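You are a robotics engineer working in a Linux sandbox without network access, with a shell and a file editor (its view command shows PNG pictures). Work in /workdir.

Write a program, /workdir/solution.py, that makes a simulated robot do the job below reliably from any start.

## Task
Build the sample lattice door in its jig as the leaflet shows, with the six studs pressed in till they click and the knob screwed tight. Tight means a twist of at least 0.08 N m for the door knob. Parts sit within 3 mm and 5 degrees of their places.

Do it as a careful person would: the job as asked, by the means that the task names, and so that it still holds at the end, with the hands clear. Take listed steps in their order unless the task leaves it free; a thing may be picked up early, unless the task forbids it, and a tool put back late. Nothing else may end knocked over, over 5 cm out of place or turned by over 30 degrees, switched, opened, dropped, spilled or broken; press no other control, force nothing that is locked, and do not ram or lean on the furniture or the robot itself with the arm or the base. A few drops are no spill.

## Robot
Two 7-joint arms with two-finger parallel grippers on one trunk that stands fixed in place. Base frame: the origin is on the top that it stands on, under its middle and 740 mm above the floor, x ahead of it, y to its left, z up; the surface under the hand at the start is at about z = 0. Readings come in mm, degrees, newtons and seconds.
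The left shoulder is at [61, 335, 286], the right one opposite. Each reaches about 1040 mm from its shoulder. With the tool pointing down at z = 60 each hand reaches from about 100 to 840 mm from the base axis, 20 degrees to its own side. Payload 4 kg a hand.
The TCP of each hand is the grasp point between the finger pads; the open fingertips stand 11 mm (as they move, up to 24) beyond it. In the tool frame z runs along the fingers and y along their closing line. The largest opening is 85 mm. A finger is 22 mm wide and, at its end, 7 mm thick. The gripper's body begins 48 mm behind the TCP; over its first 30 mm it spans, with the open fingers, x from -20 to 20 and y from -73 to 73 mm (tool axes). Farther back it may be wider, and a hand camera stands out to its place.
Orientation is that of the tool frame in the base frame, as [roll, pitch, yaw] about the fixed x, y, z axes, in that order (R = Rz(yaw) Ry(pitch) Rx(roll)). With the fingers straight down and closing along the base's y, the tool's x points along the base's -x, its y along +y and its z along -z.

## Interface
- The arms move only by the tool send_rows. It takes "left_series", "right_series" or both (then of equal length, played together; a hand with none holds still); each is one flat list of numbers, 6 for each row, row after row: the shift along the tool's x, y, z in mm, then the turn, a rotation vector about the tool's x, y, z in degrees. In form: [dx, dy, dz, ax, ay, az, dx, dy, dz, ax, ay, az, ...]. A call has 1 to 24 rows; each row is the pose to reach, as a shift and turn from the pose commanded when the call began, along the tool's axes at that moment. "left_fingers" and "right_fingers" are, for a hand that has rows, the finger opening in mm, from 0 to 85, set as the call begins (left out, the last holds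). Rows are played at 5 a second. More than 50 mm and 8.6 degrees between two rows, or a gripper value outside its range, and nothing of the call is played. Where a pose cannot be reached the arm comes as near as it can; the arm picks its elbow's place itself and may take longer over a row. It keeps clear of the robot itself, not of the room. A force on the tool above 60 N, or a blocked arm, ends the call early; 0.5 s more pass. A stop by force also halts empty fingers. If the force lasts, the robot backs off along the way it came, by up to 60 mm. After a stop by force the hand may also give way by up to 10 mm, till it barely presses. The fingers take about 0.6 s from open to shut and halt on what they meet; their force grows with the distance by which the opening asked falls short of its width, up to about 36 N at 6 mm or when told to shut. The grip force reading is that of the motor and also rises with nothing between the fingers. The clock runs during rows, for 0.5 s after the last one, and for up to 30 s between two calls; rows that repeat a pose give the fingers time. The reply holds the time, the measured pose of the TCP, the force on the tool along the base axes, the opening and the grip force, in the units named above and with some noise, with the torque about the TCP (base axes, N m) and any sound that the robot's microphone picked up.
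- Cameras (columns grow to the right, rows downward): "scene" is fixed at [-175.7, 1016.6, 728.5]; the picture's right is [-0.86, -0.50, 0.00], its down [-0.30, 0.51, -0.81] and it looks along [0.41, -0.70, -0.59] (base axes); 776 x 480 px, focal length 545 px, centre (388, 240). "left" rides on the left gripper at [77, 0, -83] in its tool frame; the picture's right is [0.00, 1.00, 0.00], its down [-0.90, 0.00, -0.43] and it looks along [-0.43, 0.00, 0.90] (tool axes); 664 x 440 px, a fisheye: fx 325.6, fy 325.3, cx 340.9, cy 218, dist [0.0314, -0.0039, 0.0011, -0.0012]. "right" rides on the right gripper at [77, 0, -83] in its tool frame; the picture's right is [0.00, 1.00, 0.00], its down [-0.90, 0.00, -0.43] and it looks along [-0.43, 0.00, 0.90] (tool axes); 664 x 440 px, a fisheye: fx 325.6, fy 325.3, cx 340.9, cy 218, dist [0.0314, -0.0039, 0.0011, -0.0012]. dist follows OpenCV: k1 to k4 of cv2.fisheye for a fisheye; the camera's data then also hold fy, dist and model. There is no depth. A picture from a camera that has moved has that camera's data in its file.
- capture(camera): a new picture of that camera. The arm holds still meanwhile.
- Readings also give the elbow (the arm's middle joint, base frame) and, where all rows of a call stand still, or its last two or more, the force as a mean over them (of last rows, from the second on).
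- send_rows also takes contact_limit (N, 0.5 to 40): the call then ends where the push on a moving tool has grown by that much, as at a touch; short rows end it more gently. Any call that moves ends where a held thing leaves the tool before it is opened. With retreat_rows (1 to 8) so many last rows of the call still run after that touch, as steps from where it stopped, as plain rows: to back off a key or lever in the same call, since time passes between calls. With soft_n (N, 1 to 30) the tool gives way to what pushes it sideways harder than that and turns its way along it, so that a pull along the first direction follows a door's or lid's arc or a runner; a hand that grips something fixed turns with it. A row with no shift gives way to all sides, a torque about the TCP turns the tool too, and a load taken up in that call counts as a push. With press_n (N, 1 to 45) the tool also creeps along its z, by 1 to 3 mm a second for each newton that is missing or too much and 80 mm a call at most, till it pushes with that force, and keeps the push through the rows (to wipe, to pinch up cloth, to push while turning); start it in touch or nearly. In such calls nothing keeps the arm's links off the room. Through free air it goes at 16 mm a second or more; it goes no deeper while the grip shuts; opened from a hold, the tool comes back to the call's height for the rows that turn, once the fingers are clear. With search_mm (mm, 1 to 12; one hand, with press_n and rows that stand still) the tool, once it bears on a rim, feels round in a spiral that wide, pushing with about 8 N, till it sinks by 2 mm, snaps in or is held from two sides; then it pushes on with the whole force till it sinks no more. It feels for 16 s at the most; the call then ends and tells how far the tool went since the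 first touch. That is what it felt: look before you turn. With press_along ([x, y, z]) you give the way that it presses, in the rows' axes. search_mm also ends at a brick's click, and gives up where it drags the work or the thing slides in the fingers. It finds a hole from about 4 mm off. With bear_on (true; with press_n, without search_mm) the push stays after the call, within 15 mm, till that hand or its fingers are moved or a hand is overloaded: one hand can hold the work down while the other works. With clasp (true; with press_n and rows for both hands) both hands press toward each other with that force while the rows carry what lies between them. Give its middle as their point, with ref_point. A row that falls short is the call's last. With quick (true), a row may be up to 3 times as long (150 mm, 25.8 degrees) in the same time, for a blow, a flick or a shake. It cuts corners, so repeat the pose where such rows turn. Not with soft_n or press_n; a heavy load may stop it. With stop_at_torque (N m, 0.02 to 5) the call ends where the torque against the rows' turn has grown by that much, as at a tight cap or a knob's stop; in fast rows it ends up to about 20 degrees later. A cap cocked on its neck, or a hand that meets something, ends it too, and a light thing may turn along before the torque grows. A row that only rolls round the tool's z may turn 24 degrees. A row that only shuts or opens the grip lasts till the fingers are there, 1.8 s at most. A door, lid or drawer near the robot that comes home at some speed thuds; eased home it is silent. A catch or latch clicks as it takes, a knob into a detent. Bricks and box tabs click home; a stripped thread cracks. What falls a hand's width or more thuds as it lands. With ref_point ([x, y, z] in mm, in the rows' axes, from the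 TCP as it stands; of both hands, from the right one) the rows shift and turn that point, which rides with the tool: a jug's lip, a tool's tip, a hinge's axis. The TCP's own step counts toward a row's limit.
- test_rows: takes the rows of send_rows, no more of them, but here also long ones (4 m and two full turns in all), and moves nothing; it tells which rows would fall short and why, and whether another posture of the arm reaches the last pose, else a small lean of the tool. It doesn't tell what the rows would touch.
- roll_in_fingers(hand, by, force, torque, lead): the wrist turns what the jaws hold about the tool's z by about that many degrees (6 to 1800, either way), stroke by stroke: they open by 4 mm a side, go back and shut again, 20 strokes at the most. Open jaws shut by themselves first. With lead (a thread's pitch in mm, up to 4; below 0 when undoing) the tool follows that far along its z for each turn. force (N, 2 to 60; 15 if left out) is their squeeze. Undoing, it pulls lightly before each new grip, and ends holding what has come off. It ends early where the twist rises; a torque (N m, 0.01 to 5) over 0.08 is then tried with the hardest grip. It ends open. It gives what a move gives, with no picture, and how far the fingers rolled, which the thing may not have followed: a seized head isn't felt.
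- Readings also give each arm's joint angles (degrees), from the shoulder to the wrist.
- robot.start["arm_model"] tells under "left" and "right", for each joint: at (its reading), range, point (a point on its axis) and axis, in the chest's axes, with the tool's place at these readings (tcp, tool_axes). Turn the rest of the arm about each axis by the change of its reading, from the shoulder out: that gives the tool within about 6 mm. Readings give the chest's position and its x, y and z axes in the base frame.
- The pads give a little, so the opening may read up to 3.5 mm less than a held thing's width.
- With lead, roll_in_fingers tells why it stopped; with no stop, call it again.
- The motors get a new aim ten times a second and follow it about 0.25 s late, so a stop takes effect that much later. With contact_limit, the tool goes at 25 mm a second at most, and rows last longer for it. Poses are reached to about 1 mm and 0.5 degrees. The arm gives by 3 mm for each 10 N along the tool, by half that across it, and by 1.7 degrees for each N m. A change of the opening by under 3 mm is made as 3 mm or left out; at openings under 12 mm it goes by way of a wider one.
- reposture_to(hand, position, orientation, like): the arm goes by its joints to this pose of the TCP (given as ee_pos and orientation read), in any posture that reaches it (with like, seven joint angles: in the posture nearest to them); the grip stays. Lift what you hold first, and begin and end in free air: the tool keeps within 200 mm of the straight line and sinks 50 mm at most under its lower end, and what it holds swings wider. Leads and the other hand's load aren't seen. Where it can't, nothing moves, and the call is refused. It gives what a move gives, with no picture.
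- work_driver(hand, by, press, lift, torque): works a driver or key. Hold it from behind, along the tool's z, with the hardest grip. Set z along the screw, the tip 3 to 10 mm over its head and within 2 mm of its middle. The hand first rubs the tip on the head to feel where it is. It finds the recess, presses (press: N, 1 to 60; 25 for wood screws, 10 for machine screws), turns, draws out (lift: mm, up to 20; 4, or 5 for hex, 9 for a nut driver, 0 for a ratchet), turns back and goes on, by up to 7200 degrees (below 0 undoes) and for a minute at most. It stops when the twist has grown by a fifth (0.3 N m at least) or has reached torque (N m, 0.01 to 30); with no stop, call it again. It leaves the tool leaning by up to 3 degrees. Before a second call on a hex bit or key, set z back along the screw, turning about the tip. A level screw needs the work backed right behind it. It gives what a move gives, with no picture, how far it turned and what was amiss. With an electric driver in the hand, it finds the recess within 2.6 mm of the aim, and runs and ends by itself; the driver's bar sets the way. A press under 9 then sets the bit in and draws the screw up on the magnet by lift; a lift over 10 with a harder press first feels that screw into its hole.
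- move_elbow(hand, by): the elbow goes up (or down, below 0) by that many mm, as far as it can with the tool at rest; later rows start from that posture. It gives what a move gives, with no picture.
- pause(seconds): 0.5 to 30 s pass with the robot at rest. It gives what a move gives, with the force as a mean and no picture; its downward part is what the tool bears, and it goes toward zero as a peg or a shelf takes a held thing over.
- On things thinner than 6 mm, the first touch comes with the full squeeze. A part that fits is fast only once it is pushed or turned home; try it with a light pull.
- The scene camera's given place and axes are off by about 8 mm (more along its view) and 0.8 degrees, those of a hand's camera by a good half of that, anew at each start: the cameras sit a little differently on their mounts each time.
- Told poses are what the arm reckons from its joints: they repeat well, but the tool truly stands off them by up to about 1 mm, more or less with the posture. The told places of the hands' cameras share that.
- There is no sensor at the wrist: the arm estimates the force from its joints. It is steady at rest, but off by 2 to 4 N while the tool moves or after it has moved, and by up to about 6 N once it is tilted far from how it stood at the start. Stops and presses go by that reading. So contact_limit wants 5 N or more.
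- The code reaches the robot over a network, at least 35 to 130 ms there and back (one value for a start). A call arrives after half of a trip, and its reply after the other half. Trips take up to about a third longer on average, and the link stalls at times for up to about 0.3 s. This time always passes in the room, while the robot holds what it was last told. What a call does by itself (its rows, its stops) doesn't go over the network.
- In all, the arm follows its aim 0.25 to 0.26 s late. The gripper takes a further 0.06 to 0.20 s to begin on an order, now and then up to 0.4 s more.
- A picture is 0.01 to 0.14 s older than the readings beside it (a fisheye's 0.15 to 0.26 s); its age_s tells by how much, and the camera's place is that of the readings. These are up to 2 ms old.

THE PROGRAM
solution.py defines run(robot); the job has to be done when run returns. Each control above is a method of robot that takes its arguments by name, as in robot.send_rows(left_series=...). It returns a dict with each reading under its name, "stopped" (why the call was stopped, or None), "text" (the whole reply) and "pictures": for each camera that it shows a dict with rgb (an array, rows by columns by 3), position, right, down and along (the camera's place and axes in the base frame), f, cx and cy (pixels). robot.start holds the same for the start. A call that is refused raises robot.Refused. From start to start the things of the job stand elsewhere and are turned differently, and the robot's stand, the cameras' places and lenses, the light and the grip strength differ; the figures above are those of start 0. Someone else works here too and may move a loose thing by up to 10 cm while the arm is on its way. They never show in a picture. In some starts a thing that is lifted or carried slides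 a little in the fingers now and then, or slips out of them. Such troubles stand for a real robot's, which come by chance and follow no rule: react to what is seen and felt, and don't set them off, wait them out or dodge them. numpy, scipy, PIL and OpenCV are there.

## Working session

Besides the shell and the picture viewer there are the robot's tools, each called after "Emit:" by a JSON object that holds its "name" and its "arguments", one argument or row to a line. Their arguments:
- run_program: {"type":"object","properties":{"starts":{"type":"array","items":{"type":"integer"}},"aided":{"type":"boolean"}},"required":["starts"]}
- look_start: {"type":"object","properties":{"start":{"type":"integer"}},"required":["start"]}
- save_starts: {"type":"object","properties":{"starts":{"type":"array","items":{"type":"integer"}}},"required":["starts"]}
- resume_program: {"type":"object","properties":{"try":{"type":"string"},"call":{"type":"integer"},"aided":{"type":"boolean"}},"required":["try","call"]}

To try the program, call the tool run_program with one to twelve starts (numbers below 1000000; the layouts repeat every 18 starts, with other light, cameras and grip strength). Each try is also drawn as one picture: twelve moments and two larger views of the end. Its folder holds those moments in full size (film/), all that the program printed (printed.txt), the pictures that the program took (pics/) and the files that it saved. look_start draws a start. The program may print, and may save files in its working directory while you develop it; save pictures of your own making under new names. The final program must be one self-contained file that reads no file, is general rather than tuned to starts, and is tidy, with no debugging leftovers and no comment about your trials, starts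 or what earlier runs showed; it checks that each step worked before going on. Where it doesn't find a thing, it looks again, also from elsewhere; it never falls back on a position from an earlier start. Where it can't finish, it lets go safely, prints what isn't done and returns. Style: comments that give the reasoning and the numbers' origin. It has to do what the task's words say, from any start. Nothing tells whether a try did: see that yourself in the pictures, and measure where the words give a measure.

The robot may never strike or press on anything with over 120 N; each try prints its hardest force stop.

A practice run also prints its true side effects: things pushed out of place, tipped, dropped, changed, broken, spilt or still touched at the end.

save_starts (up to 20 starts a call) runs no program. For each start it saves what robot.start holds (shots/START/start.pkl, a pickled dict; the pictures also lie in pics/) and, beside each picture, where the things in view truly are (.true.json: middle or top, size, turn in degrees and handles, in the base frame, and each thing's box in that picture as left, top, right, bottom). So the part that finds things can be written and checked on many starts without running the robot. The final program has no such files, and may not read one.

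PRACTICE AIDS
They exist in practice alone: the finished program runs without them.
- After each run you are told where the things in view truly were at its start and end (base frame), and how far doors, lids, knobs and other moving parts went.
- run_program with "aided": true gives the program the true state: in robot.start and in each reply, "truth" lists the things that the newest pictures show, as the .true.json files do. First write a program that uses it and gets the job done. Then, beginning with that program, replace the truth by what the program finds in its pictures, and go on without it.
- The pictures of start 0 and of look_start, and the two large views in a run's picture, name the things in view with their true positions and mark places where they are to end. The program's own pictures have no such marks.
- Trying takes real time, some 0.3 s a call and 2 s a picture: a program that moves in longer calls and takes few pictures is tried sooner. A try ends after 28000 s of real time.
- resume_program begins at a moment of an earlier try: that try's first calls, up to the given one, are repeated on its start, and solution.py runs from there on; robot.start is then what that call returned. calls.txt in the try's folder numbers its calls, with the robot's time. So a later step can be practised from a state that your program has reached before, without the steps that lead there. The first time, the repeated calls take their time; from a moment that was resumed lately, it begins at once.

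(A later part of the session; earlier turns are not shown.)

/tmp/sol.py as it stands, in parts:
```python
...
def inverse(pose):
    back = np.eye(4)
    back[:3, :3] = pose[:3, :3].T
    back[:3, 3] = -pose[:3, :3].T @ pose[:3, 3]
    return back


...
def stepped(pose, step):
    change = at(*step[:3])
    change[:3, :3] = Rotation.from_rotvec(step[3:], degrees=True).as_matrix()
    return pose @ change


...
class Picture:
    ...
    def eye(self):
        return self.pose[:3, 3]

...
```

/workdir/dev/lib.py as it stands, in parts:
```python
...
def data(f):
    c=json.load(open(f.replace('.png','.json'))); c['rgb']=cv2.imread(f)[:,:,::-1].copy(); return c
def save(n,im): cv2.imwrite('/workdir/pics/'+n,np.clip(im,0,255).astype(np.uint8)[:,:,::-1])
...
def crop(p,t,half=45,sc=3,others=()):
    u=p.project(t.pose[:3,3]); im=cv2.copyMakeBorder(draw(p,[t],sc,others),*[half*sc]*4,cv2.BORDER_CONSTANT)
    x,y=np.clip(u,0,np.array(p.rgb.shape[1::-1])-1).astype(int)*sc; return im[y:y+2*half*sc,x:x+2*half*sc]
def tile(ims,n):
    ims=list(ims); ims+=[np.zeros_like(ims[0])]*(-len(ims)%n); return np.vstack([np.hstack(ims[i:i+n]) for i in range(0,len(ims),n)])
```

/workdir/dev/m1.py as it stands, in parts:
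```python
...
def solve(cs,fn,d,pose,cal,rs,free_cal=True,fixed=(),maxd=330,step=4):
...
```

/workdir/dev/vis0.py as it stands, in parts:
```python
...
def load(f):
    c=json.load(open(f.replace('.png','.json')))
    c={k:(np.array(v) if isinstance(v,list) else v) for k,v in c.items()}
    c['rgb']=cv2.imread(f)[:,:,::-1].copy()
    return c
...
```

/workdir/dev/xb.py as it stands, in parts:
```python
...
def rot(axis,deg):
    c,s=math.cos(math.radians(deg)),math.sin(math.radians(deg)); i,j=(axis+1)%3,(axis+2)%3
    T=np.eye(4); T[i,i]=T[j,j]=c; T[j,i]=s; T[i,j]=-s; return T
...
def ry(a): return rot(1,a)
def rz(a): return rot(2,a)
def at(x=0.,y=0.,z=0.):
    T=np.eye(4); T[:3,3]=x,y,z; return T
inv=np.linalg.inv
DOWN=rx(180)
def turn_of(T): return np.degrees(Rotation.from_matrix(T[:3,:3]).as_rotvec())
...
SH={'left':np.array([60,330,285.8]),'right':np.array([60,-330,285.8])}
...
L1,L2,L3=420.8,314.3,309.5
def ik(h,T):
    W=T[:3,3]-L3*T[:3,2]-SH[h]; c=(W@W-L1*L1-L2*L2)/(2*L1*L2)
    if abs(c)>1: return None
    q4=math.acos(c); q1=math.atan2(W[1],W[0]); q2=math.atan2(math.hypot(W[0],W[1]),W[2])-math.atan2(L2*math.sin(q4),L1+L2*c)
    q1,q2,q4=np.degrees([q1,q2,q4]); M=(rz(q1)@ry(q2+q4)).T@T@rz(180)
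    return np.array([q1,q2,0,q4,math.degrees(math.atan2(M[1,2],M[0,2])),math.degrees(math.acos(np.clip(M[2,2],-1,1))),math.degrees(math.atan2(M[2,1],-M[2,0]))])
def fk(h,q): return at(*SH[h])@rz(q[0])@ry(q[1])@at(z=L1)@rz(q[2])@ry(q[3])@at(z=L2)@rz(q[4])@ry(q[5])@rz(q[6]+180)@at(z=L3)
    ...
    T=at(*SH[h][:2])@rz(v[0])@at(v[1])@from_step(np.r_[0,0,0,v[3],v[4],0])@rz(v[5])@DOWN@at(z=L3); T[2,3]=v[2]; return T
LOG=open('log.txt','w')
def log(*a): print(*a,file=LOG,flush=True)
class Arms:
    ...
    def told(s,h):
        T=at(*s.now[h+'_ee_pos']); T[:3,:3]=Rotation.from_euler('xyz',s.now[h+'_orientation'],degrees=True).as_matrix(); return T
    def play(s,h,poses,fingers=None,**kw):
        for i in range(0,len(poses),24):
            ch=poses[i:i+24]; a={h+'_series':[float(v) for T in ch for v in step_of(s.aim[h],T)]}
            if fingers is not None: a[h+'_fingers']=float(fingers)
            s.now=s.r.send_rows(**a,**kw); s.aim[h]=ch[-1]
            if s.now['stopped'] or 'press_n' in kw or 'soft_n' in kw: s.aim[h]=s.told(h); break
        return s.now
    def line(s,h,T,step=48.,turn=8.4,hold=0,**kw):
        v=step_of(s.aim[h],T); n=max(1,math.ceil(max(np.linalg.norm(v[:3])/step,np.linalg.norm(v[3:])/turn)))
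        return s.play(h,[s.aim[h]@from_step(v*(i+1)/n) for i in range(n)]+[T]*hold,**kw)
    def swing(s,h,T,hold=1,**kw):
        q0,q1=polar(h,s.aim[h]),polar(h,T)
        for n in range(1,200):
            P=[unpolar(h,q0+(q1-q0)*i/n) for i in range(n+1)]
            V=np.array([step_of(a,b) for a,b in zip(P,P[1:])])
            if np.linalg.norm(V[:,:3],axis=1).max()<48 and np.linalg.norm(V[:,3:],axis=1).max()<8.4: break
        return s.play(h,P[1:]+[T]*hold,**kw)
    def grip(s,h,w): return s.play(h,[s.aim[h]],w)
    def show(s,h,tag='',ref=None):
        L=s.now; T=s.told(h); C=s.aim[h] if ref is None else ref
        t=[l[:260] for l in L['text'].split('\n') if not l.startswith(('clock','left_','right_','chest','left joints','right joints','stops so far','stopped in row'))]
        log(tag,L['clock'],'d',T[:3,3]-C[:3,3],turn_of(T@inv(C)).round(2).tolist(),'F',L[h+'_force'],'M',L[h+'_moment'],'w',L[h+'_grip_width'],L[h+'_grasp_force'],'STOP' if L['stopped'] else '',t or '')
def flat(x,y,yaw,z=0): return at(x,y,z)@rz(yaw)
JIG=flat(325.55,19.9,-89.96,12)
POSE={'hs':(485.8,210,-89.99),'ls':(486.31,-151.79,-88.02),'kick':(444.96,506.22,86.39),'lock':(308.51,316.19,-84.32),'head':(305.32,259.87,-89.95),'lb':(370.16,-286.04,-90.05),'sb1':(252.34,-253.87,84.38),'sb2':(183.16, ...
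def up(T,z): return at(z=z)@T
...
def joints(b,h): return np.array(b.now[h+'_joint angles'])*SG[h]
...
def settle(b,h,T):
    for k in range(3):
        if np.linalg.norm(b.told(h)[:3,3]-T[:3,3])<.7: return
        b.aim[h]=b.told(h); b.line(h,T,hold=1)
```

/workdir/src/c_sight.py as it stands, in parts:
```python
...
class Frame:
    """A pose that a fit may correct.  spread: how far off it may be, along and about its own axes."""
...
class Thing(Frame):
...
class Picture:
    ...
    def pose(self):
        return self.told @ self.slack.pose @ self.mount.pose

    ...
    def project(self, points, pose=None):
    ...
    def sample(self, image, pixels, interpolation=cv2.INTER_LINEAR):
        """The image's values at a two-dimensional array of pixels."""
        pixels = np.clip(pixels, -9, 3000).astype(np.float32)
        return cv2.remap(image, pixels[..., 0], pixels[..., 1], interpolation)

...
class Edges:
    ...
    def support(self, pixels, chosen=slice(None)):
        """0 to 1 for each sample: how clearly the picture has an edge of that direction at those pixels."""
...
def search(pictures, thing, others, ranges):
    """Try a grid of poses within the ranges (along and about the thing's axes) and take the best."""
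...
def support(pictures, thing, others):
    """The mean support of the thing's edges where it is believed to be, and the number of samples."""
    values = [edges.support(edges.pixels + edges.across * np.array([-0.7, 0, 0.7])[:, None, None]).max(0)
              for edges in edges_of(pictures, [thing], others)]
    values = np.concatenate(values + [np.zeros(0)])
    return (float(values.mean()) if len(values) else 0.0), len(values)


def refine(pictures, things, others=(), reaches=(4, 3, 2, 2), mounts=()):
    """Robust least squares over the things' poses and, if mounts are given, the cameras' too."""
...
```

View /workdir/pics/a.png

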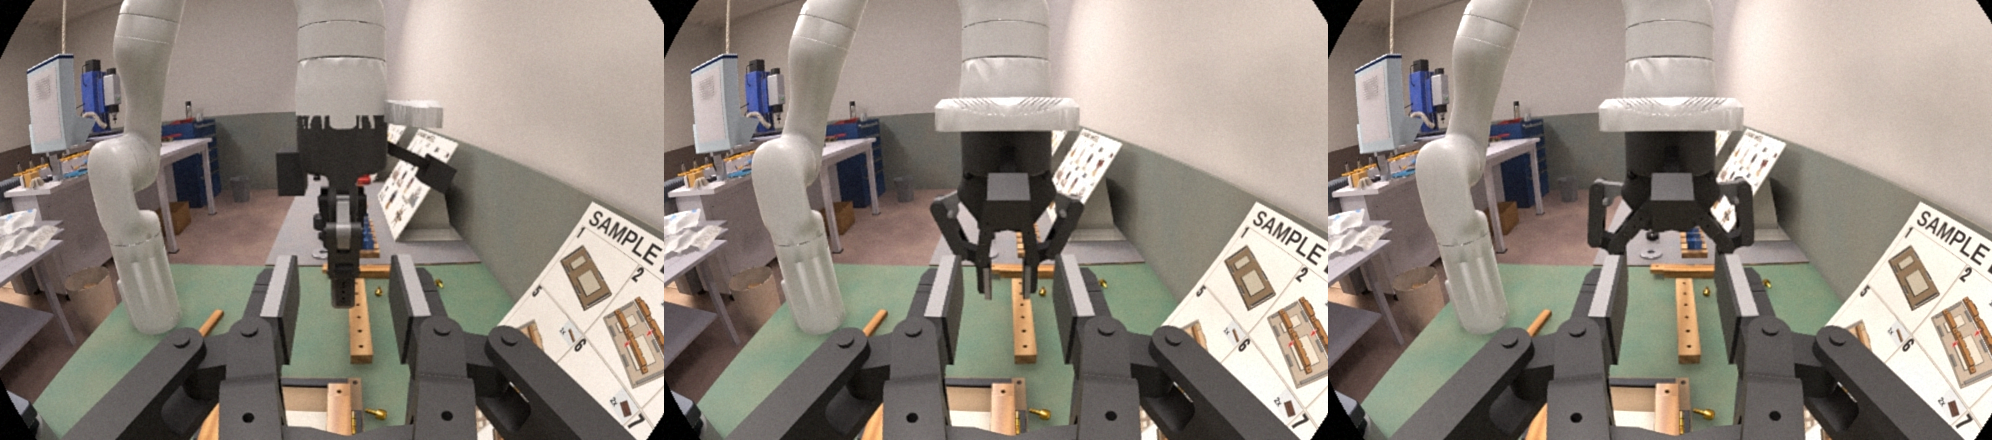

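View /workdir/pics/b.png

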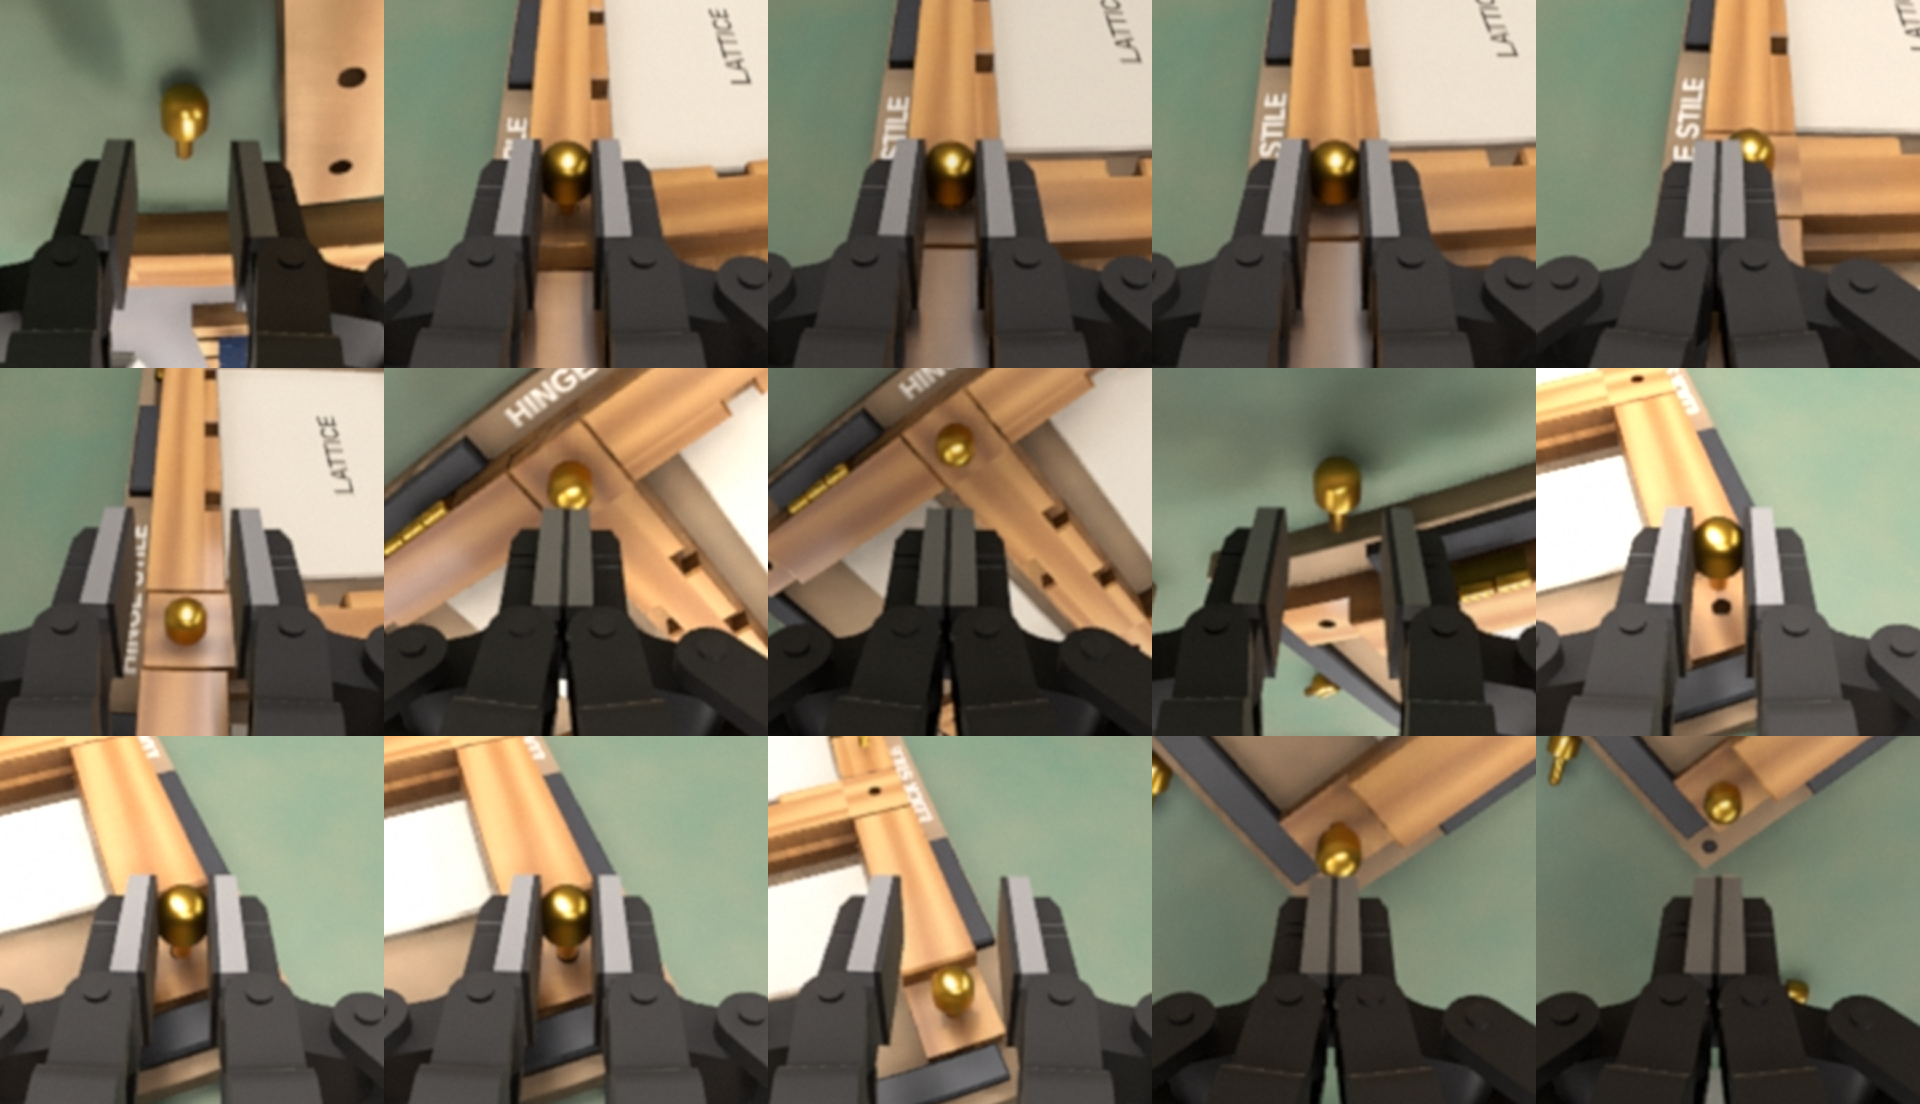

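```bash
cd /workdir/dev; cat > t4.py <<'EOF'
import re
exec(open('xb.py').read().replace("open('log.txt','w')",'None'))
D=[]
for i,l in enumerate([l for l in open('../runs/010_start16/log.txt') if l.startswith('jswing')]):
    v=[np.array(m.split(),float) for m in re.findall(r'\[([^\]]*)\]',l)]; D.append(('right' if i<2 else 'left',*v[:3]))
def chain(h,q):
    T=at(*SH[h]); A=[];O=[]
    for i in range(7):
        ax=1 if i%2 else 2; A.append(T[:3,ax].copy()); O.append(T[:3,3].copy()); T=T@rot(ax,q[i]+180*(i==6))@at(z=(0,L1,0,L2,0,0,L3)[i])
    return T,np.array(A),np.array(O)
def follow(h,q,P,w=np.ones(7),k=0,rest=None):
    for G in P:
        for it in range(2):
            T,A,O=chain(h,q); J=np.vstack([np.cross(A,T[:3,3]-O).T/1000,A.T])
            e=np.r_[(G[:3,3]-T[:3,3])/1000,np.radians(turn_of(G@inv(T)))]
            Jw=J*w; dq=w*(Jw.T@np.linalg.solve(Jw@Jw.T+1e-6*np.eye(6),e)); q=q+np.degrees(dq)
    return q
for h,q0,q1,got in D:
    P=[fk(h,q0+(q1-q0)*i/40) for i in range(41)]
    for i,p in enumerate(P): p[2,3]=max(p[2,3],P[0][2,3]+(P[-1][2,3]-P[0][2,3])*i/40)
    print(got,follow(h,q0,P))
from lib import data,Picture,Frame,stepped
import json
d,cal,per,O=pickle.load(open('all.pk','rb'))
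T=[np.array(json.loads(l)) for l in open('../runs/010_start16/log.txt') if l.startswith('[[')]
ims=[]
for f,t,ax in zip(('225','227','229'),T,(0,1,1)):
    p=Picture(data('../runs/010_start16/pics/%s_right.png'%f),Frame(stepped(np.eye(4),cal['right'])))
    u,v=np.meshgrid(np.arange(-110,110,.4),np.arange(-230,40,.4)); L=np.zeros(u.shape+(3,)); L[...,ax]=u; L[...,2]=v
    im=p.sample(p.rgb,p.project(L@t[:3,:3].T+t[:3,3]),cv2.INTER_CUBIC); im=(255*(im/255.)**.6).astype(np.uint8)
    for a in range(-100,101,20): cv2.line(im,(int((a+110)/.4),0),(int((a+110)/.4),675),(255,0,0) if a==0 else (0,200,255),1)
    for a in range(-220,40,20): cv2.line(im,(0,int((a+230)/.4)),(550,int((a+230)/.4)),(255,0,0) if a==0 else (0,200,255),1)
    ims.append(im)
cv2.imwrite('../pics/a.png',np.hstack(ims)[:,:,::-1])
EOF
python3 t4.py
```

```text
[-43.4 104.2  95.2 125.5 -45.5  11.8 -51.7] [-45.1 102.   96.  127.1 -42.1  11.5 -52.7]
[-90.5  13.2  73.1 124.1 -16.   53.   21.9] [-96.2  11.5  79.5 125.6 -14.2  53.1  21.7]
[ 17.7  33.8 -26.1 112.8  48.   46.3  56.6] [ 17.5  32.6 -25.3 113.8  46.9  45.3  57.6]
[ 53.5  93.2 -72.7 123.9  33.   18.   74.4] [ 55.   97.6 -69.3 123.1  36.9  18.5  76. ]
[-15.8  34.1 -32.8 104.9  24.3  48.1 -22.5] [-19.6  37.6 -27.3 108.5  25.8  40.  -23.9]
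[ -9.1  46.9 -27.6  85.2  18.5  71.  -16.7] [ -8.5  46.3 -28.7  86.   18.7  71.3 -17.5]
[ 71.3  96.2 -74.9 125.   29.7  53.5  87.8] [ 72.2  98.5 -69.8 124.2  32.7  53.   91. ]
[ -1.   16.8 -44.3 136.3  21.4  33.3 -23.7] [-17.1  23.3 -27.1 141.   30.6  20.7 -32.9]
```

View /workdir/pics/a.png

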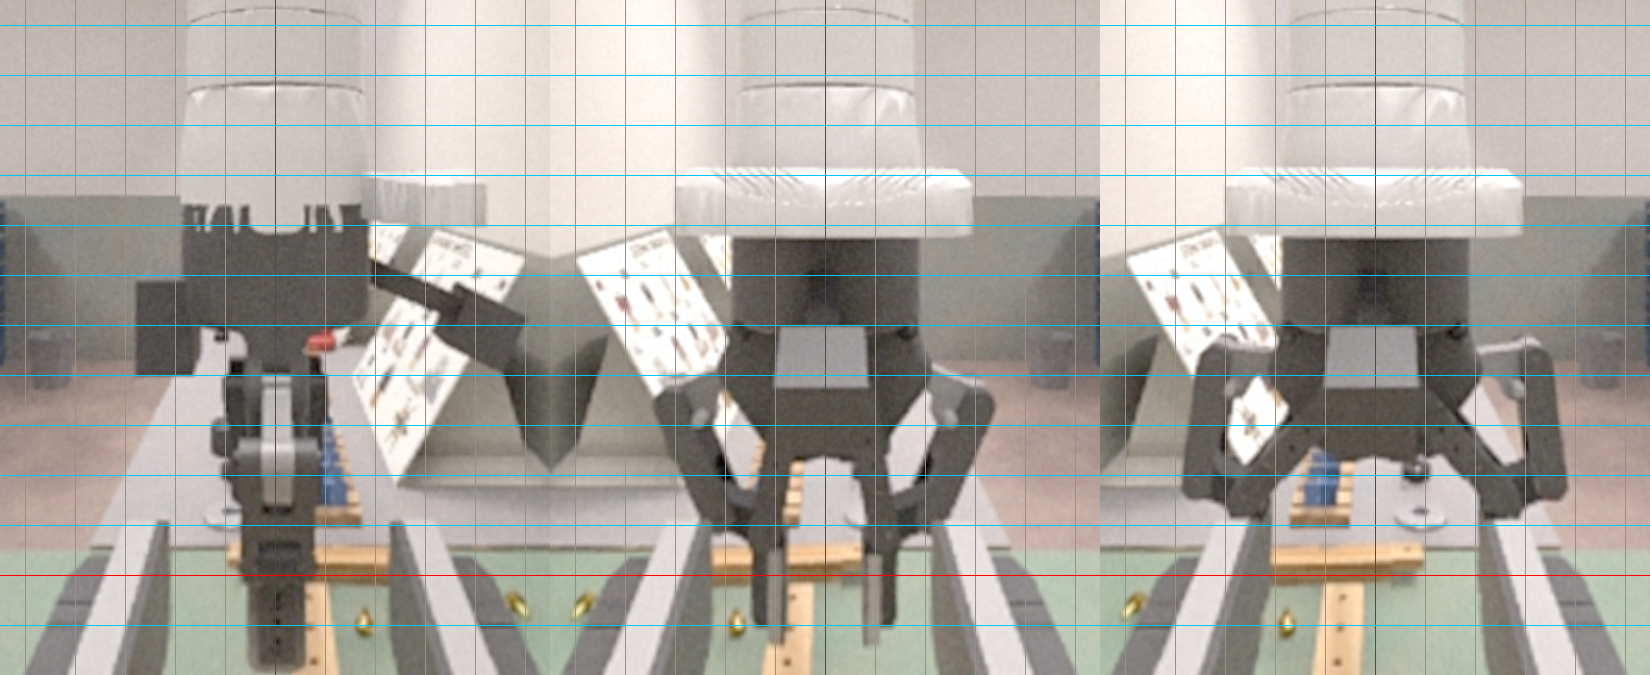

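```bash
cd /workdir/dev; cat > x4.py <<'EOF'
POSE['lb2']=(503.5,-410.3,-43); POSE['kick']=(444.96,509.2,86.39)
PARK={'left':flat(300,500,30,200)@DOWN,'right':flat(300,-450,-30,200)@DOWN}
def dither(b,h,amp,yaw,n=24,press=6):
    C=b.aim[h]; P=[]
    for i in range(n):
        r=amp*min(1,(i+3)/12)*(i<n-2); a=i*2*math.pi/7
        P.append(C@flat(r*math.cos(a),r*math.sin(a),yaw*r/amp*math.sin(i*2*math.pi/4.5)))
    b.play(h,P,press_n=press)
def pick(b,h,name,G,w,H=70):
    T=flat(*POSE[name])@G
    b.line(h,up(b.aim[h],max(0,110-b.aim[h][2,3])))
    b.swing(h,up(T,H),fingers=w+12); b.line(h,up(T,22),hold=1); settle(b,h,up(T,22)); b.r.capture(camera=h); b.line(h,T,step=8,hold=1); b.show(h,name+' at',T)
    b.grip(h,0); b.line(h,up(T,H),step=25); b.show(h,'lift')
def place(b,h,P,G,w,offs,depth,H=45):
    P=JIG@P; T=P@G
    b.swing(h,up(T,H)); b.line(h,up(T,depth+4),step=20,hold=1); settle(b,h,up(T,depth+4)); b.r.capture(camera=h)
    for off in offs+[(0,0,0)]:
        T=P@flat(*off)@G
        b.line(h,up(T,depth+3),hold=1); settle(b,h,up(T,depth+3)); b.line(h,up(T,-2),step=2,contact_limit=5); b.show(h,'off %s'%(off,),P@G)
        if b.told(h)[2,3]>T[2,3]+1:
            dither(b,h,2.5,.6); b.show(h,'   d',P@G)
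        if off!=(0,0,0): b.line(h,up(b.aim[h],depth+4),step=6); b.aim[h]=b.told(h)
    b.grip(h,w+6); b.line(h,up(P@G,50),hold=1); b.r.capture(camera=h)
def g(z,yaw): return at(z=z)@rz(yaw)@DOWN
def run(robot):
    b=Arms(robot); h='left'
    pick(b,h,'kick',g(36.6,-90),28); place(b,h,at(-156,0,0),g(36.6,-90),28,[],10)
    t=b.now['clock']; q=joints(b,h); b.now=robot.move_elbow(hand=h,by=300.); log(q,joints(b,h),b.now['clock']-t); b.show(h,'elbow')
    G=at(0,0,3)@rz(180)@DOWN@ry(0)@at(z=-25)
    POSE['mu']=POSE['mu']; G=at(0,0,3)@DOWN@at(z=-25)
    b.swing(h,PARK[h]); h='right'
    pick(b,h,'mu',g(28,180),16); place(b,h,at(-100.5,0,10),g(28,180),16,[(1,1,1)],10)
    pick(b,h,'p1',g(32.5,0),30); place(b,h,at(-100.5,-32.5,10)@rz(180),g(32.5,0),30,[(1,1,1)],10)
    pick(b,h,'p2',g(32.5,0),30); place(b,h,at(-100.5,32.5,10)@rz(180),g(32.5,0),30,[],10)
    pick(b,h,'lb',g(27.5,180),10); place(b,h,at(55.5,20,10),g(27.5,180),10,[(1,0,0),(-1,1,.5)],10)
    pick(b,h,'lb2',g(27.5,0),10); place(b,h,at(55.5,-20,10)@rz(180),g(27.5,0),10,[],10)
    pick(b,h,'sb1',g(27.5,-90),10); place(b,h,at(55.5,0,10)@rz(180),g(27.5,-90),10,[(1,0,0),(-1,1,.5)],12)
    POSE['k']=(260.6,-494.8,-40); G=g(16+24.6,0)
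    pick(b,h,'k',G,24); P=JIG@at(-6,-73.8,20); T=P@rz(90+60)@G
    b.swing(h,up(T,45)); b.line(h,up(T,16),hold=1); settle(b,h,up(T,16)); b.r.capture(camera=h)
    b.line(h,up(T,0),step=2,contact_limit=5); b.show(h,'on pin',T); b.r.capture(camera=h)
    b.play(h,[b.aim[h]]*4,press_n=5); b.show(h,'pressed',T)
    for k in range(2):
        b.play(h,[b.aim[h]@rz(15*(i+1)) for i in range(4)],press_n=5); b.show(h,'turned',T)
    for k in range(5):
        b.now=robot.roll_in_fingers(hand=h,by=360.,force=15.,torque=0.12,lead=1.5); b.aim[h]=b.told(h); b.show(h,'roll',T); log(b.now['text'][-500:].split('chest')[-1],joints(b,h)); b.r.capture(camera=h)
EOF
sed -i "s/t=\[l\[:260\]/t=[l[:400]/" xb.py; cat xb.py x4.py > ../solution.py; python3 -c "
exec(open('xb.py').read().replace(\"open('log.txt','w')\",'None')); exec(open('x4.py').read())
for n,P,G in (('mu',at(-100.5,0,10),g(28,180)),('p1',at(-100.5,-32.5,10)@rz(180),g(32.5,0)),('p2',at(-100.5,32.5,10)@rz(180),g(32.5,0)),('lb',at(55,20,10),g(28,180)),('lb2',at(55,20,10)@rz(180),g(28,0)),('sb1',at(55,0,10)@rz(180),g(28,-90))):
    print(n,ik('right',flat(*POSE[n])@G),ik('right',JIG@P@G)[6])
"
```

```text
mu [80.2 62.2  0.  55.2 -0.  62.6 -0. ] -30.55642793681461
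p1 [ -4.7  28.9   0.  144.7  -0.    6.4  -9. ] -27.392492947317333
p2 [-25.5  31.6   0.  132.5  -0.   15.9  45.2] -33.52686897970996
lb [  8.1  32.7   0.  131.4  -0.   15.8 -81.9] -44.11964091523063
lb2 [-10.3  41.5   0.  105.4  -0.   33.1  32.7] -44.11964091523063
sb1 [  21.6   29.6    0.   150.6 -180.     0.1 -152.8] 47.953645059225884
```

Emit:
{"name": "resume_program", "arguments": {
  "try": "009_start16",
  "call": 183
}}

```text
start 16: the program ran to its end; ended at 764 s after 201 calls; force stops 0; side effects: none; picture: runs/011_start16/film.png
truly, at the start (base frame, mm): hinge stile middle [487.0, 210.0, 11.0], turned -90.0 degrees; lock stile middle [485.0, -152.0, 16.0], turned -88.0 degrees; kick rail middle [445.0, 509.0, 10.0], turned 86.0 degrees; lock rail middle [308.0, 319.0, 10.0], turned -84.0 degrees; head rail middle [305.0, 260.0, 10.0], turned -90.0 degrees; muntin middle [170.0, 313.0, 6.0], turned -100.0 degrees; raised panel middle [297.0, -349.0, 9.0], turned 4.0 degrees; long lattice bar middle [369.0, -286.0, 6.0], turned -90.0 degrees; raised panel middle [337.0, -461.0, 9.0], turned -71.0 degrees; long lattice bar middle [503.0, -410.0, 6.0], turned -43.0 degrees; short lattice bar middle [146.0, -86.0, 6.0], turned -35.0 degrees; short lattice bar middle [183.0, -215.0, 6.0], turned -90.0 degrees; short lattice bar middle [252.0, -253.0, 6.0], turned 84.0 degrees; door stud middle [137.0, 228.0, 7.0], turned 39.0 degrees; door stud middle [304.0, 224.0, 7.0], turned 30.0 degrees; door stud middle [441.0, 151.0, 7.0], turned 156.0 degrees
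truly, at the end (base frame, mm): hinge stile middle [399.0, 20.0, 23.0], turned -90.0 degrees; lock stile middle [254.0, 20.0, 28.0], turned -90.0 degrees; kick rail middle [325.0, 174.0, 22.0], turned -90.0 degrees; lock rail middle [325.0, 65.0, 27.0], turned -90.0 degrees; head rail middle [325.0, -136.0, 22.0], turned -90.0 degrees; muntin middle [173.0, 313.0, 6.0], turned -100.0 degrees; raised panel middle [293.0, 121.0, 28.0], turned 90.0 degrees; long lattice bar middle [345.0, -36.0, 33.0], turned -90.0 degrees; raised panel middle [357.0, 121.0, 28.0], turned 90.0 degrees; long lattice bar middle [306.0, -36.0, 33.0], turned 90.0 degrees; short lattice bar middle [146.0, -86.0, 6.0], turned -35.0 degrees; short lattice bar middle [183.0, -215.0, 6.0], turned -90.0 degrees; short lattice bar middle [190.0, -294.0, 6.0], turned 85.0 degrees; door stud middle [137.0, 228.0, 7.0], turned 39.0 degrees; door stud middle [304.0, 224.0, 7.0], turned 30.0 degrees; door stud middle [441.0, 151.0, 7.0], turned 156.0 degrees
```

```bash
cd /workdir/runs/011_start16; sed -e 's/  */ /g' log.txt | awk '!/^roll/ {sub(/ M \[[^]]*\]/,"")} {print}' | grep -v 'axes' | cut -c1-420; python3 -c "
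import cv2,glob,numpy as np
fs=sorted(glob.glob('pics/*right.png')); k=[fs[-i] for i in (26,25,23,22,17,16,14,13,7,6,5,1)]; print(k)
ims=[cv2.resize(cv2.imread(f),None,fx=.72,fy=.72,interpolation=cv2.INTER_AREA) for f in k]
cv2.imwrite('/workdir/pics/b.png',np.vstack([np.hstack(ims[i:i+4]) for i in (0,4,8)]))
"
```

```text
kick at 334.5 d [-0.2 -1.1 -0.6] [-0.11, -0.19, -0.39] F [-1.5, 0.0, 1.2] w 40.0 0.2 
lift 336.8 d [-0.2 -0.3 -0.8] [-0.11, -0.19, -0.29] F [-0.3, 0.4, -1.8] w 27.9 42.4 
off (0, 0, 0) 350.2 d [-0.6 -0.3 10.2] [0.0, 0.1, -0.14] F [-1.7, 0.1, -0.7] w 27.9 41.8 STOP 
 d 355.6 d [-0.9 0. -0.8] [0.1, -0.0, -0.14] F [-2.1, 0.3, 5.9] w 27.9 41.5 
[ 10.2 32.9 -55.2 127.9 43.5 40.6 104. ] [-18.4 22. -14.7 128.8 11. 30.3 138.3] 2.2999999999999545
elbow 360.4 d [-0.3 0.1 -2.5] [0.1, 0.0, 0.06] F [-1.1, 0.6, -1.4] w 34.1 0.0 ['left hand out of reach, approached as far as the arm can: row 1']
mu at 380.3 d [10.2 -4.5 7.4] [0.04, 0.2, -1.11] F [-0.5, -2.9, 9.9] w 28.5 0.5 
lift 382.6 d [10.5 -6.2 1.2] [0.1, -0.02, -1.01] F [0.2, 1.6, -0.4] w 0.0 33.4 
off (1, 1, 1) 389.9 d [ 1.3 -0.7 -2.3] [0.2, -0.1, 0.96] F [-0.8, -0.1, 1.2] w 0.0 33.8 
off (0, 0, 0) 394.3 d [ 0. -0.2 -2.3] [-0.2, 0.1, -0.04] F [0.4, 0.6, 0.9] w 0.0 33.6 
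p1 at 405.6 d [0.5 0.6 0.6] [-0.02, 0.2, 0.19] F [1.1, 1.2, 0.7] w 41.9 0.0 
lift 407.8 d [-0.3 0.5 1. ] [-0.02, 0.2, 0.19] F [0.4, 1.3, -0.5] w 30.1 41.3 
off (1, 1, 1) 416.5 d [-0.9 1. 8.9] [0.1, -0.3, 1.16] F [0.3, 0.4, 1.3] w 30.1 42.0 STOP 
 d 421.9 d [-0.5 0.6 0. ] [0.1, 0.0, 1.06] F [0.0, -0.7, 5.2] w 30.1 41.9 
off (0, 0, 0) 429.4 d [ 0.6 -0.1 0.3] [-0.0, -0.0, 0.06] F [-0.6, -1.2, 1.8] w 30.1 41.3 STOP 
p2 at 442.9 d [-0.3 1. 0.2] [0.16, -0.16, -0.03] F [-0.8, 0.6, 1.1] w 41.5 0.0 
lift 445.7 d [-0.4 -0.2 0.7] [0.19, -0.25, -0.03] F [0.1, -0.1, -0.5] w 30.1 42.0 
off (0, 0, 0) 456.9 d [0.1 0.4 4.4] [0.0, 0.3, -0.34] F [0.1, 2.4, 2.2] w 30.1 41.3 STOP 
 d 462.2 d [-0.3 0.9 3.9] [-0.3, 0.3, -0.04] F [-0.6, 2.6, 5.6] w 30.1 41.8 
lb at 471.9 d [ 0.3 0. -0.2] [-0.1, 0.0, -0.05] F [-0.8, 2.2, 1.2] w 21.7 0.0 
lift 474.4 d [-0.1 -0.2 0.4] [-0.1, 0.0, -0.05] F [0.9, -0.5, -1.3] w 9.9 41.9 
off (1, 0, 0) 483.4 d [ 0.4 -1.2 6.8] [0.4, 0.0, 0.06] F [-0.8, 0.6, 1.2] w 9.9 42.1 STOP 
 d 488.8 d [ 0.4 -0.9 6.3] [0.0, -0.3, -0.04] F [-1.7, -0.4, 5.0] w 9.9 41.8 
off (-1, 1, 0.5) 493.1 d [ 0.8 0.7 13. ] [-0.2, 0.3, 0.36] F [0.7, 0.7, 0.5] w 9.9 41.4 STOP 
 d 498.4 d [0.2 0.4 6.9] [0.1, 0.0, 0.26] F [-3.6, -1.7, 4.8] w 9.9 42.0 
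off (0, 0, 0) 504.1 d [ 0.2 -0.4 6.8] [-0.2, 0.1, -0.14] F [-0.5, 0.7, 1.0] w 9.9 41.8 STOP 
 d 509.5 d [ 0.1 -0.2 6.3] [-0.3, -0.0, -0.04] F [0.3, 1.0, 4.6] w 9.9 41.6 
lb2 at 521.0 d [ 0.2 0.9 -0.2] [0.28, 0.15, -0.1] F [-1.1, 1.1, 2.0] w 22.0 0.0 
lift 523.5 d [-0. 0.4 0.5] [0.28, 0.15, -0.1] F [-0.5, 2.2, 0.0] w 9.9 42.6 
off (0, 0, 0) 533.0 d [ 0.2 -0.6 9.1] [0.0, -0.1, -0.04] F [-0.3, 2.5, 0.1] w 9.9 41.6 STOP 
 d 538.4 d [ 0. -0.5 4.8] [0.0, -0.2, 0.06] F [-0.1, 1.3, 4.7] w 9.9 42.4 
sb1 at 553.4 d [ 3.9 2.1 44.8] [-0.05, 0.51, 0.22] F [0.4, 0.6, 2.2] w 22.3 0.0 ['right hand out of reach, approached as far as the arm can: row 2 (row 2: joint 4 at its end (1 is at the shoulder); short by 8.0 mm and 0.0 degrees)']
lift 555.8 d [ 4.6 2. 44.3] [-0.06, 0.41, 0.12] F [-0.5, 1.1, -0.8] w 0.0 30.9 
off (1, 0, 0) 565.0 d [ 0. 1.1 -2.3] [0.0, 0.0, -0.04] F [-0.6, 1.7, 1.8] w 0.0 31.7 
off (-1, 1, 0.5) 569.5 d [-0.3 -0.6 -2.3] [0.1, 0.0, 0.46] F [0.3, 1.2, 1.4] w 0.0 31.3 
off (0, 0, 0) 574.0 d [-0.2 0.4 -2.6] [-0.0, -0.0, 0.46] F [-0.7, 1.9, 1.0] w 0.0 31.3 
k at 585.9 d [-0.3 0.2 -0.4] [0.43, -0.11, -0.3] F [-0.2, 1.6, 0.5] w 36.0 0.0 
lift 588.2 d [-1.2 0.6 -0.4] [0.15, -0.13, -0.3] F [-1.4, 0.9, -0.3] w 24.5 41.7 
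on pin 596.2 d [0.2 0.4 4.5] [0.24, 0.21, -0.24] F [0.4, 0.5, 1.5] w 24.5 41.4 STOP 
pressed 597.6 d [0.2 0.4 4.4] [0.24, 0.21, -0.24] F [0.2, -0.1, 4.3] w 24.5 41.7 
turned 599.9 d [0.5 0.4 4.3] [0.23, 0.01, -60.04] F [-1.8, -0.3, 7.6] w 24.5 40.9 
turned 602.0 d [0.5 0.4 4.2] [0.24, 0.0, -120.04] F [-1.9, -0.4, 3.6] w 24.5 41.9 
roll 636.1 d [-0.5 -0.3 3.9] [0.24, 0.24, -120.34] F [-0.2, -0.9, 0.6] M [0.24, 0.1, -0.04] w 36.0 0.0 ['fingers rolled: 360.0', 'strokes: 4']
fingers rolled: 360.0
strokes: 4 [ 74.8 32.4 -18.6 113.7 17. 36.2 105.3]
roll 668.4 d [ 0.5 -0.4 3.1] [0.36, 0.36, -120.04] F [-0.2, 0.5, 0.8] M [0.01, 0.06, -0.05] w 36.0 0.0 ['fingers rolled: 360.0', 'strokes: 4']
fingers rolled: 360.0
strokes: 4 [ 75.3 32.5 -19.5 113.8 17.9 36.1 104.1]
roll 700.8 d [-0.2 0.4 2.9] [1.45, 0.24, -120.34] F [-0.4, 0.8, 1.4] M [-0.09, 0.03, -0.01] w 36.0 0.0 ['fingers rolled: 360.0', 'strokes: 4']
fingers rolled: 360.0
strokes: 4 [ 76.5 32.4 -20.5 114.5 18.4 35. 104.3]
roll 732.5 d [ 0.2 -0.7 3. ] [1.7, 0.47, -120.84] F [-0.9, 2.0, -0.3] M [-0.28, -0.12, -0.22] w 35.6 0.1 ['fingers rolled: 360.0', 'strokes: 3']
fingers rolled: 360.0
strokes: 3 [ 76.9 32.3 -21.1 114.9 19. 34.6 104. ]
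roll 763.7 d [ 0.2 -1.4 3.2] [2.43, 0.46, -121.13] F [0.9, 0.7, 0.8] M [-0.11, 0.29, -0.23] w 35.6 0.1 ['fingers rolled: 360.0', 'strokes: 3']
fingers rolled: 360.0
strokes: 3 [ 77.5 32. -21.6 115.6 19.4 33.8 104.1]
['pics/258_right.png', 'pics/266_right.png', 'pics/281_right.png', 'pics/288_right.png', 'pics/329_right.png', 'pics/338_right.png', 'pics/362_right.png', 'pics/371_right.png', 'pics/418_right.png', 'pics/420_right.png', 'pics/426_right.png', 'pics/436_right.png']
```

View /workdir/pics/b.png

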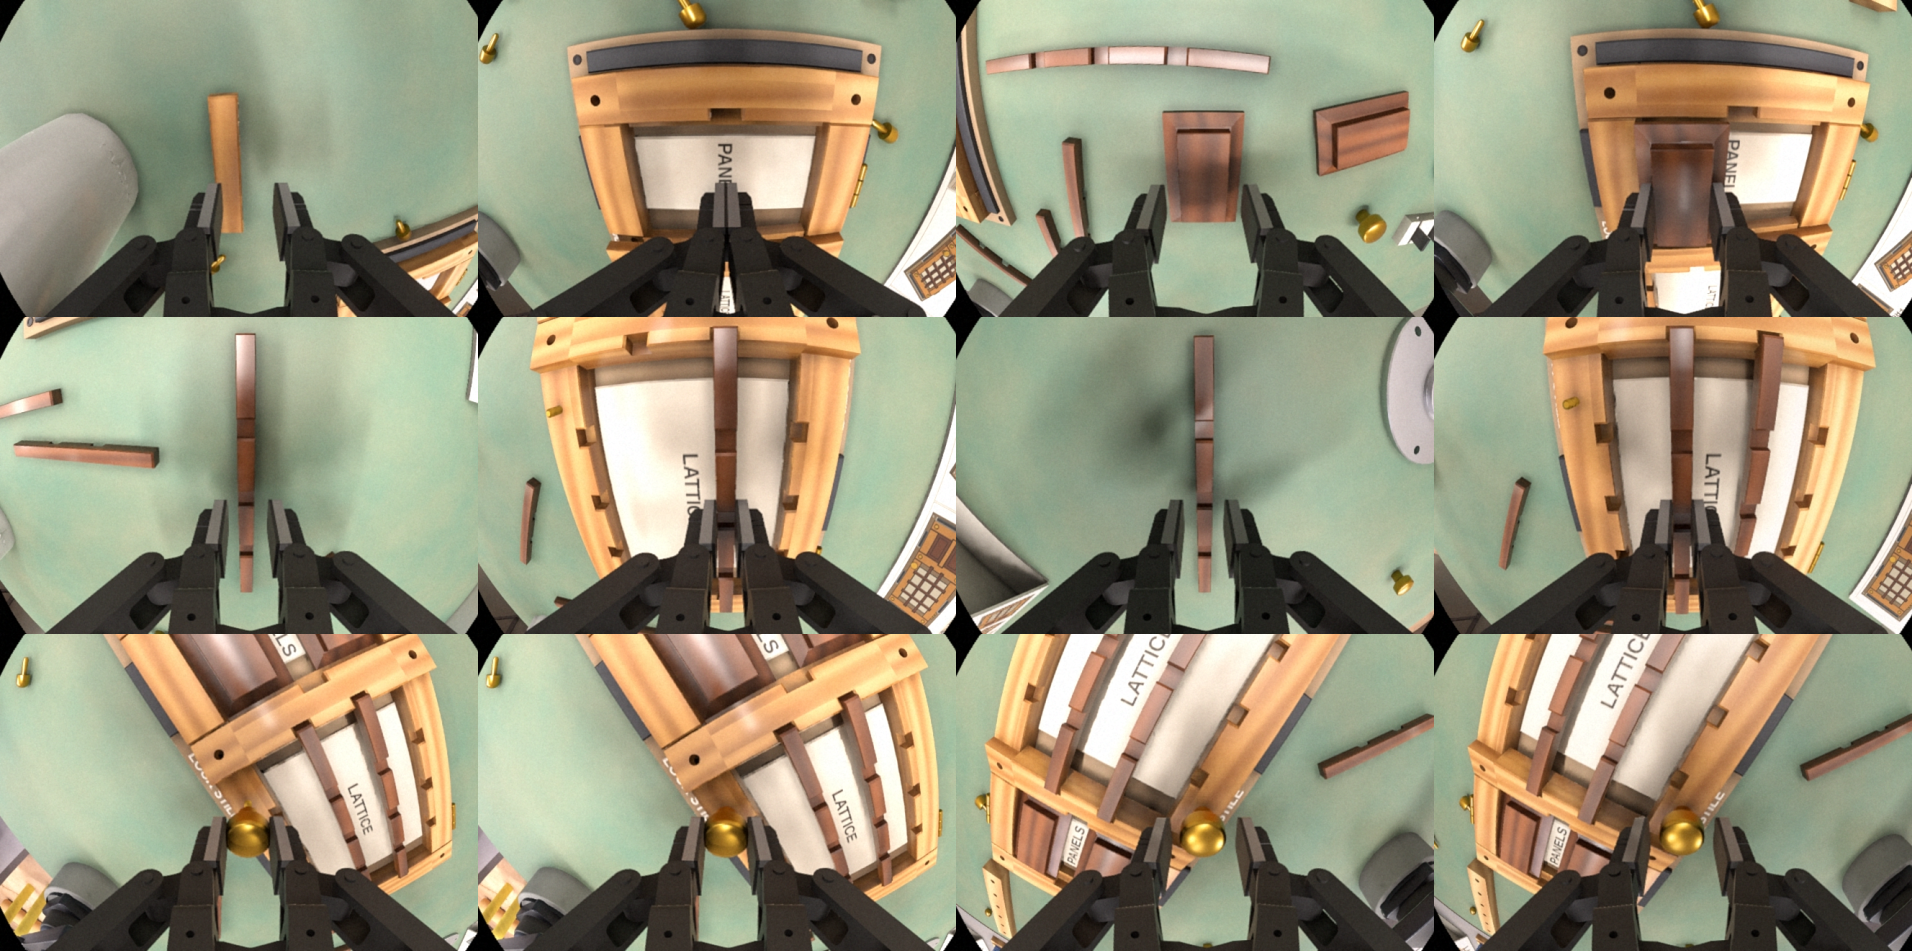

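```bash
cd /workdir/dev; cat > t5.py <<'EOF'
from lib import *
d,cal,per,O=pickle.load(open('all.pk','rb'))
M=Frame(stepped(np.eye(4),cal['right']))
fs=sorted(glob.glob('../runs/011_start16/pics/*right.png'))[-7:]
J=flat(325.55,19.9,-89.96,12); ims=[]
for f,w in zip(fs,(24.5,24.5,36,36,36,36,36)):
    p=Picture(data(f),M,w)
    s=Thing('lock stile',J@at(0,-71,0),(1,1,1,.1,.1,.1)); refine([p],[s])
    t=Thing('knob',s.pose@at(-6,-2.8,24),(.1,.1,10,0,0,0) if w>30 else (2,2,10,0,0,0)); search([p],t,[],(0,0,14,0,0,0)); refine([p],[t])
    print(f[-13:],(inverse(s.pose)@t.pose)[:3,3],(inverse(J)@s.pose)[:3,3],support([p],t,[])); ims.append(crop(p,t,60,2)); ims.append(cv2.resize(p.rgb[220:340,285:405],(240,240),interpolation=cv2.INTER_CUBIC))
save('a.png',tile(ims[::2]+ims[1::2],7))
EOF
python3 t5.py; grep -n roll ../runs/011_start16/calls.txt | head; ls ../runs/011_start16/film
```

```text
418_right.png [-7.43 -1.77 38.53] [  0.97 -71.42  -1.24] (0.6901197313858346, 45)
420_right.png [-7.58 -2.21 26.55] [  0.96 -70.14  -0.22] (0.6630436658672624, 45)
426_right.png [-6.04 -2.75 24.92] [  0.35 -70.9   -1.02] (0.6188935941200128, 82)
428_right.png [-6.03 -2.75 24.08] [  0.23 -70.8   -1.01] (0.6219495077437209, 83)
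431_right.png [-6.04 -2.74 23.5 ] [  0.18 -71.    -1.28] (0.6111468964798878, 82)
433_right.png [-5.99 -2.79 21.45] [ -0.12 -70.51  -0.1 ] (0.6593782456289328, 82)
436_right.png [-6.03 -2.76 21.43] [  0.54 -70.88  -0.99] (0.611172636295234, 82)
375:375 636.1 s roll_in_fingers
377:377 668.4 s roll_in_fingers
379:379 700.8 s roll_in_fingers
381:381 732.5 s roll_in_fingers
383:383 763.7 s roll_in_fingers
00_324s.png
01_342s.png
02_380s.png
03_401s.png
04_423s.png
05_470s.png
06_498s.png
07_556s.png
08_586s.png
09_636s.png
10_764s.png
11_764s.png
```

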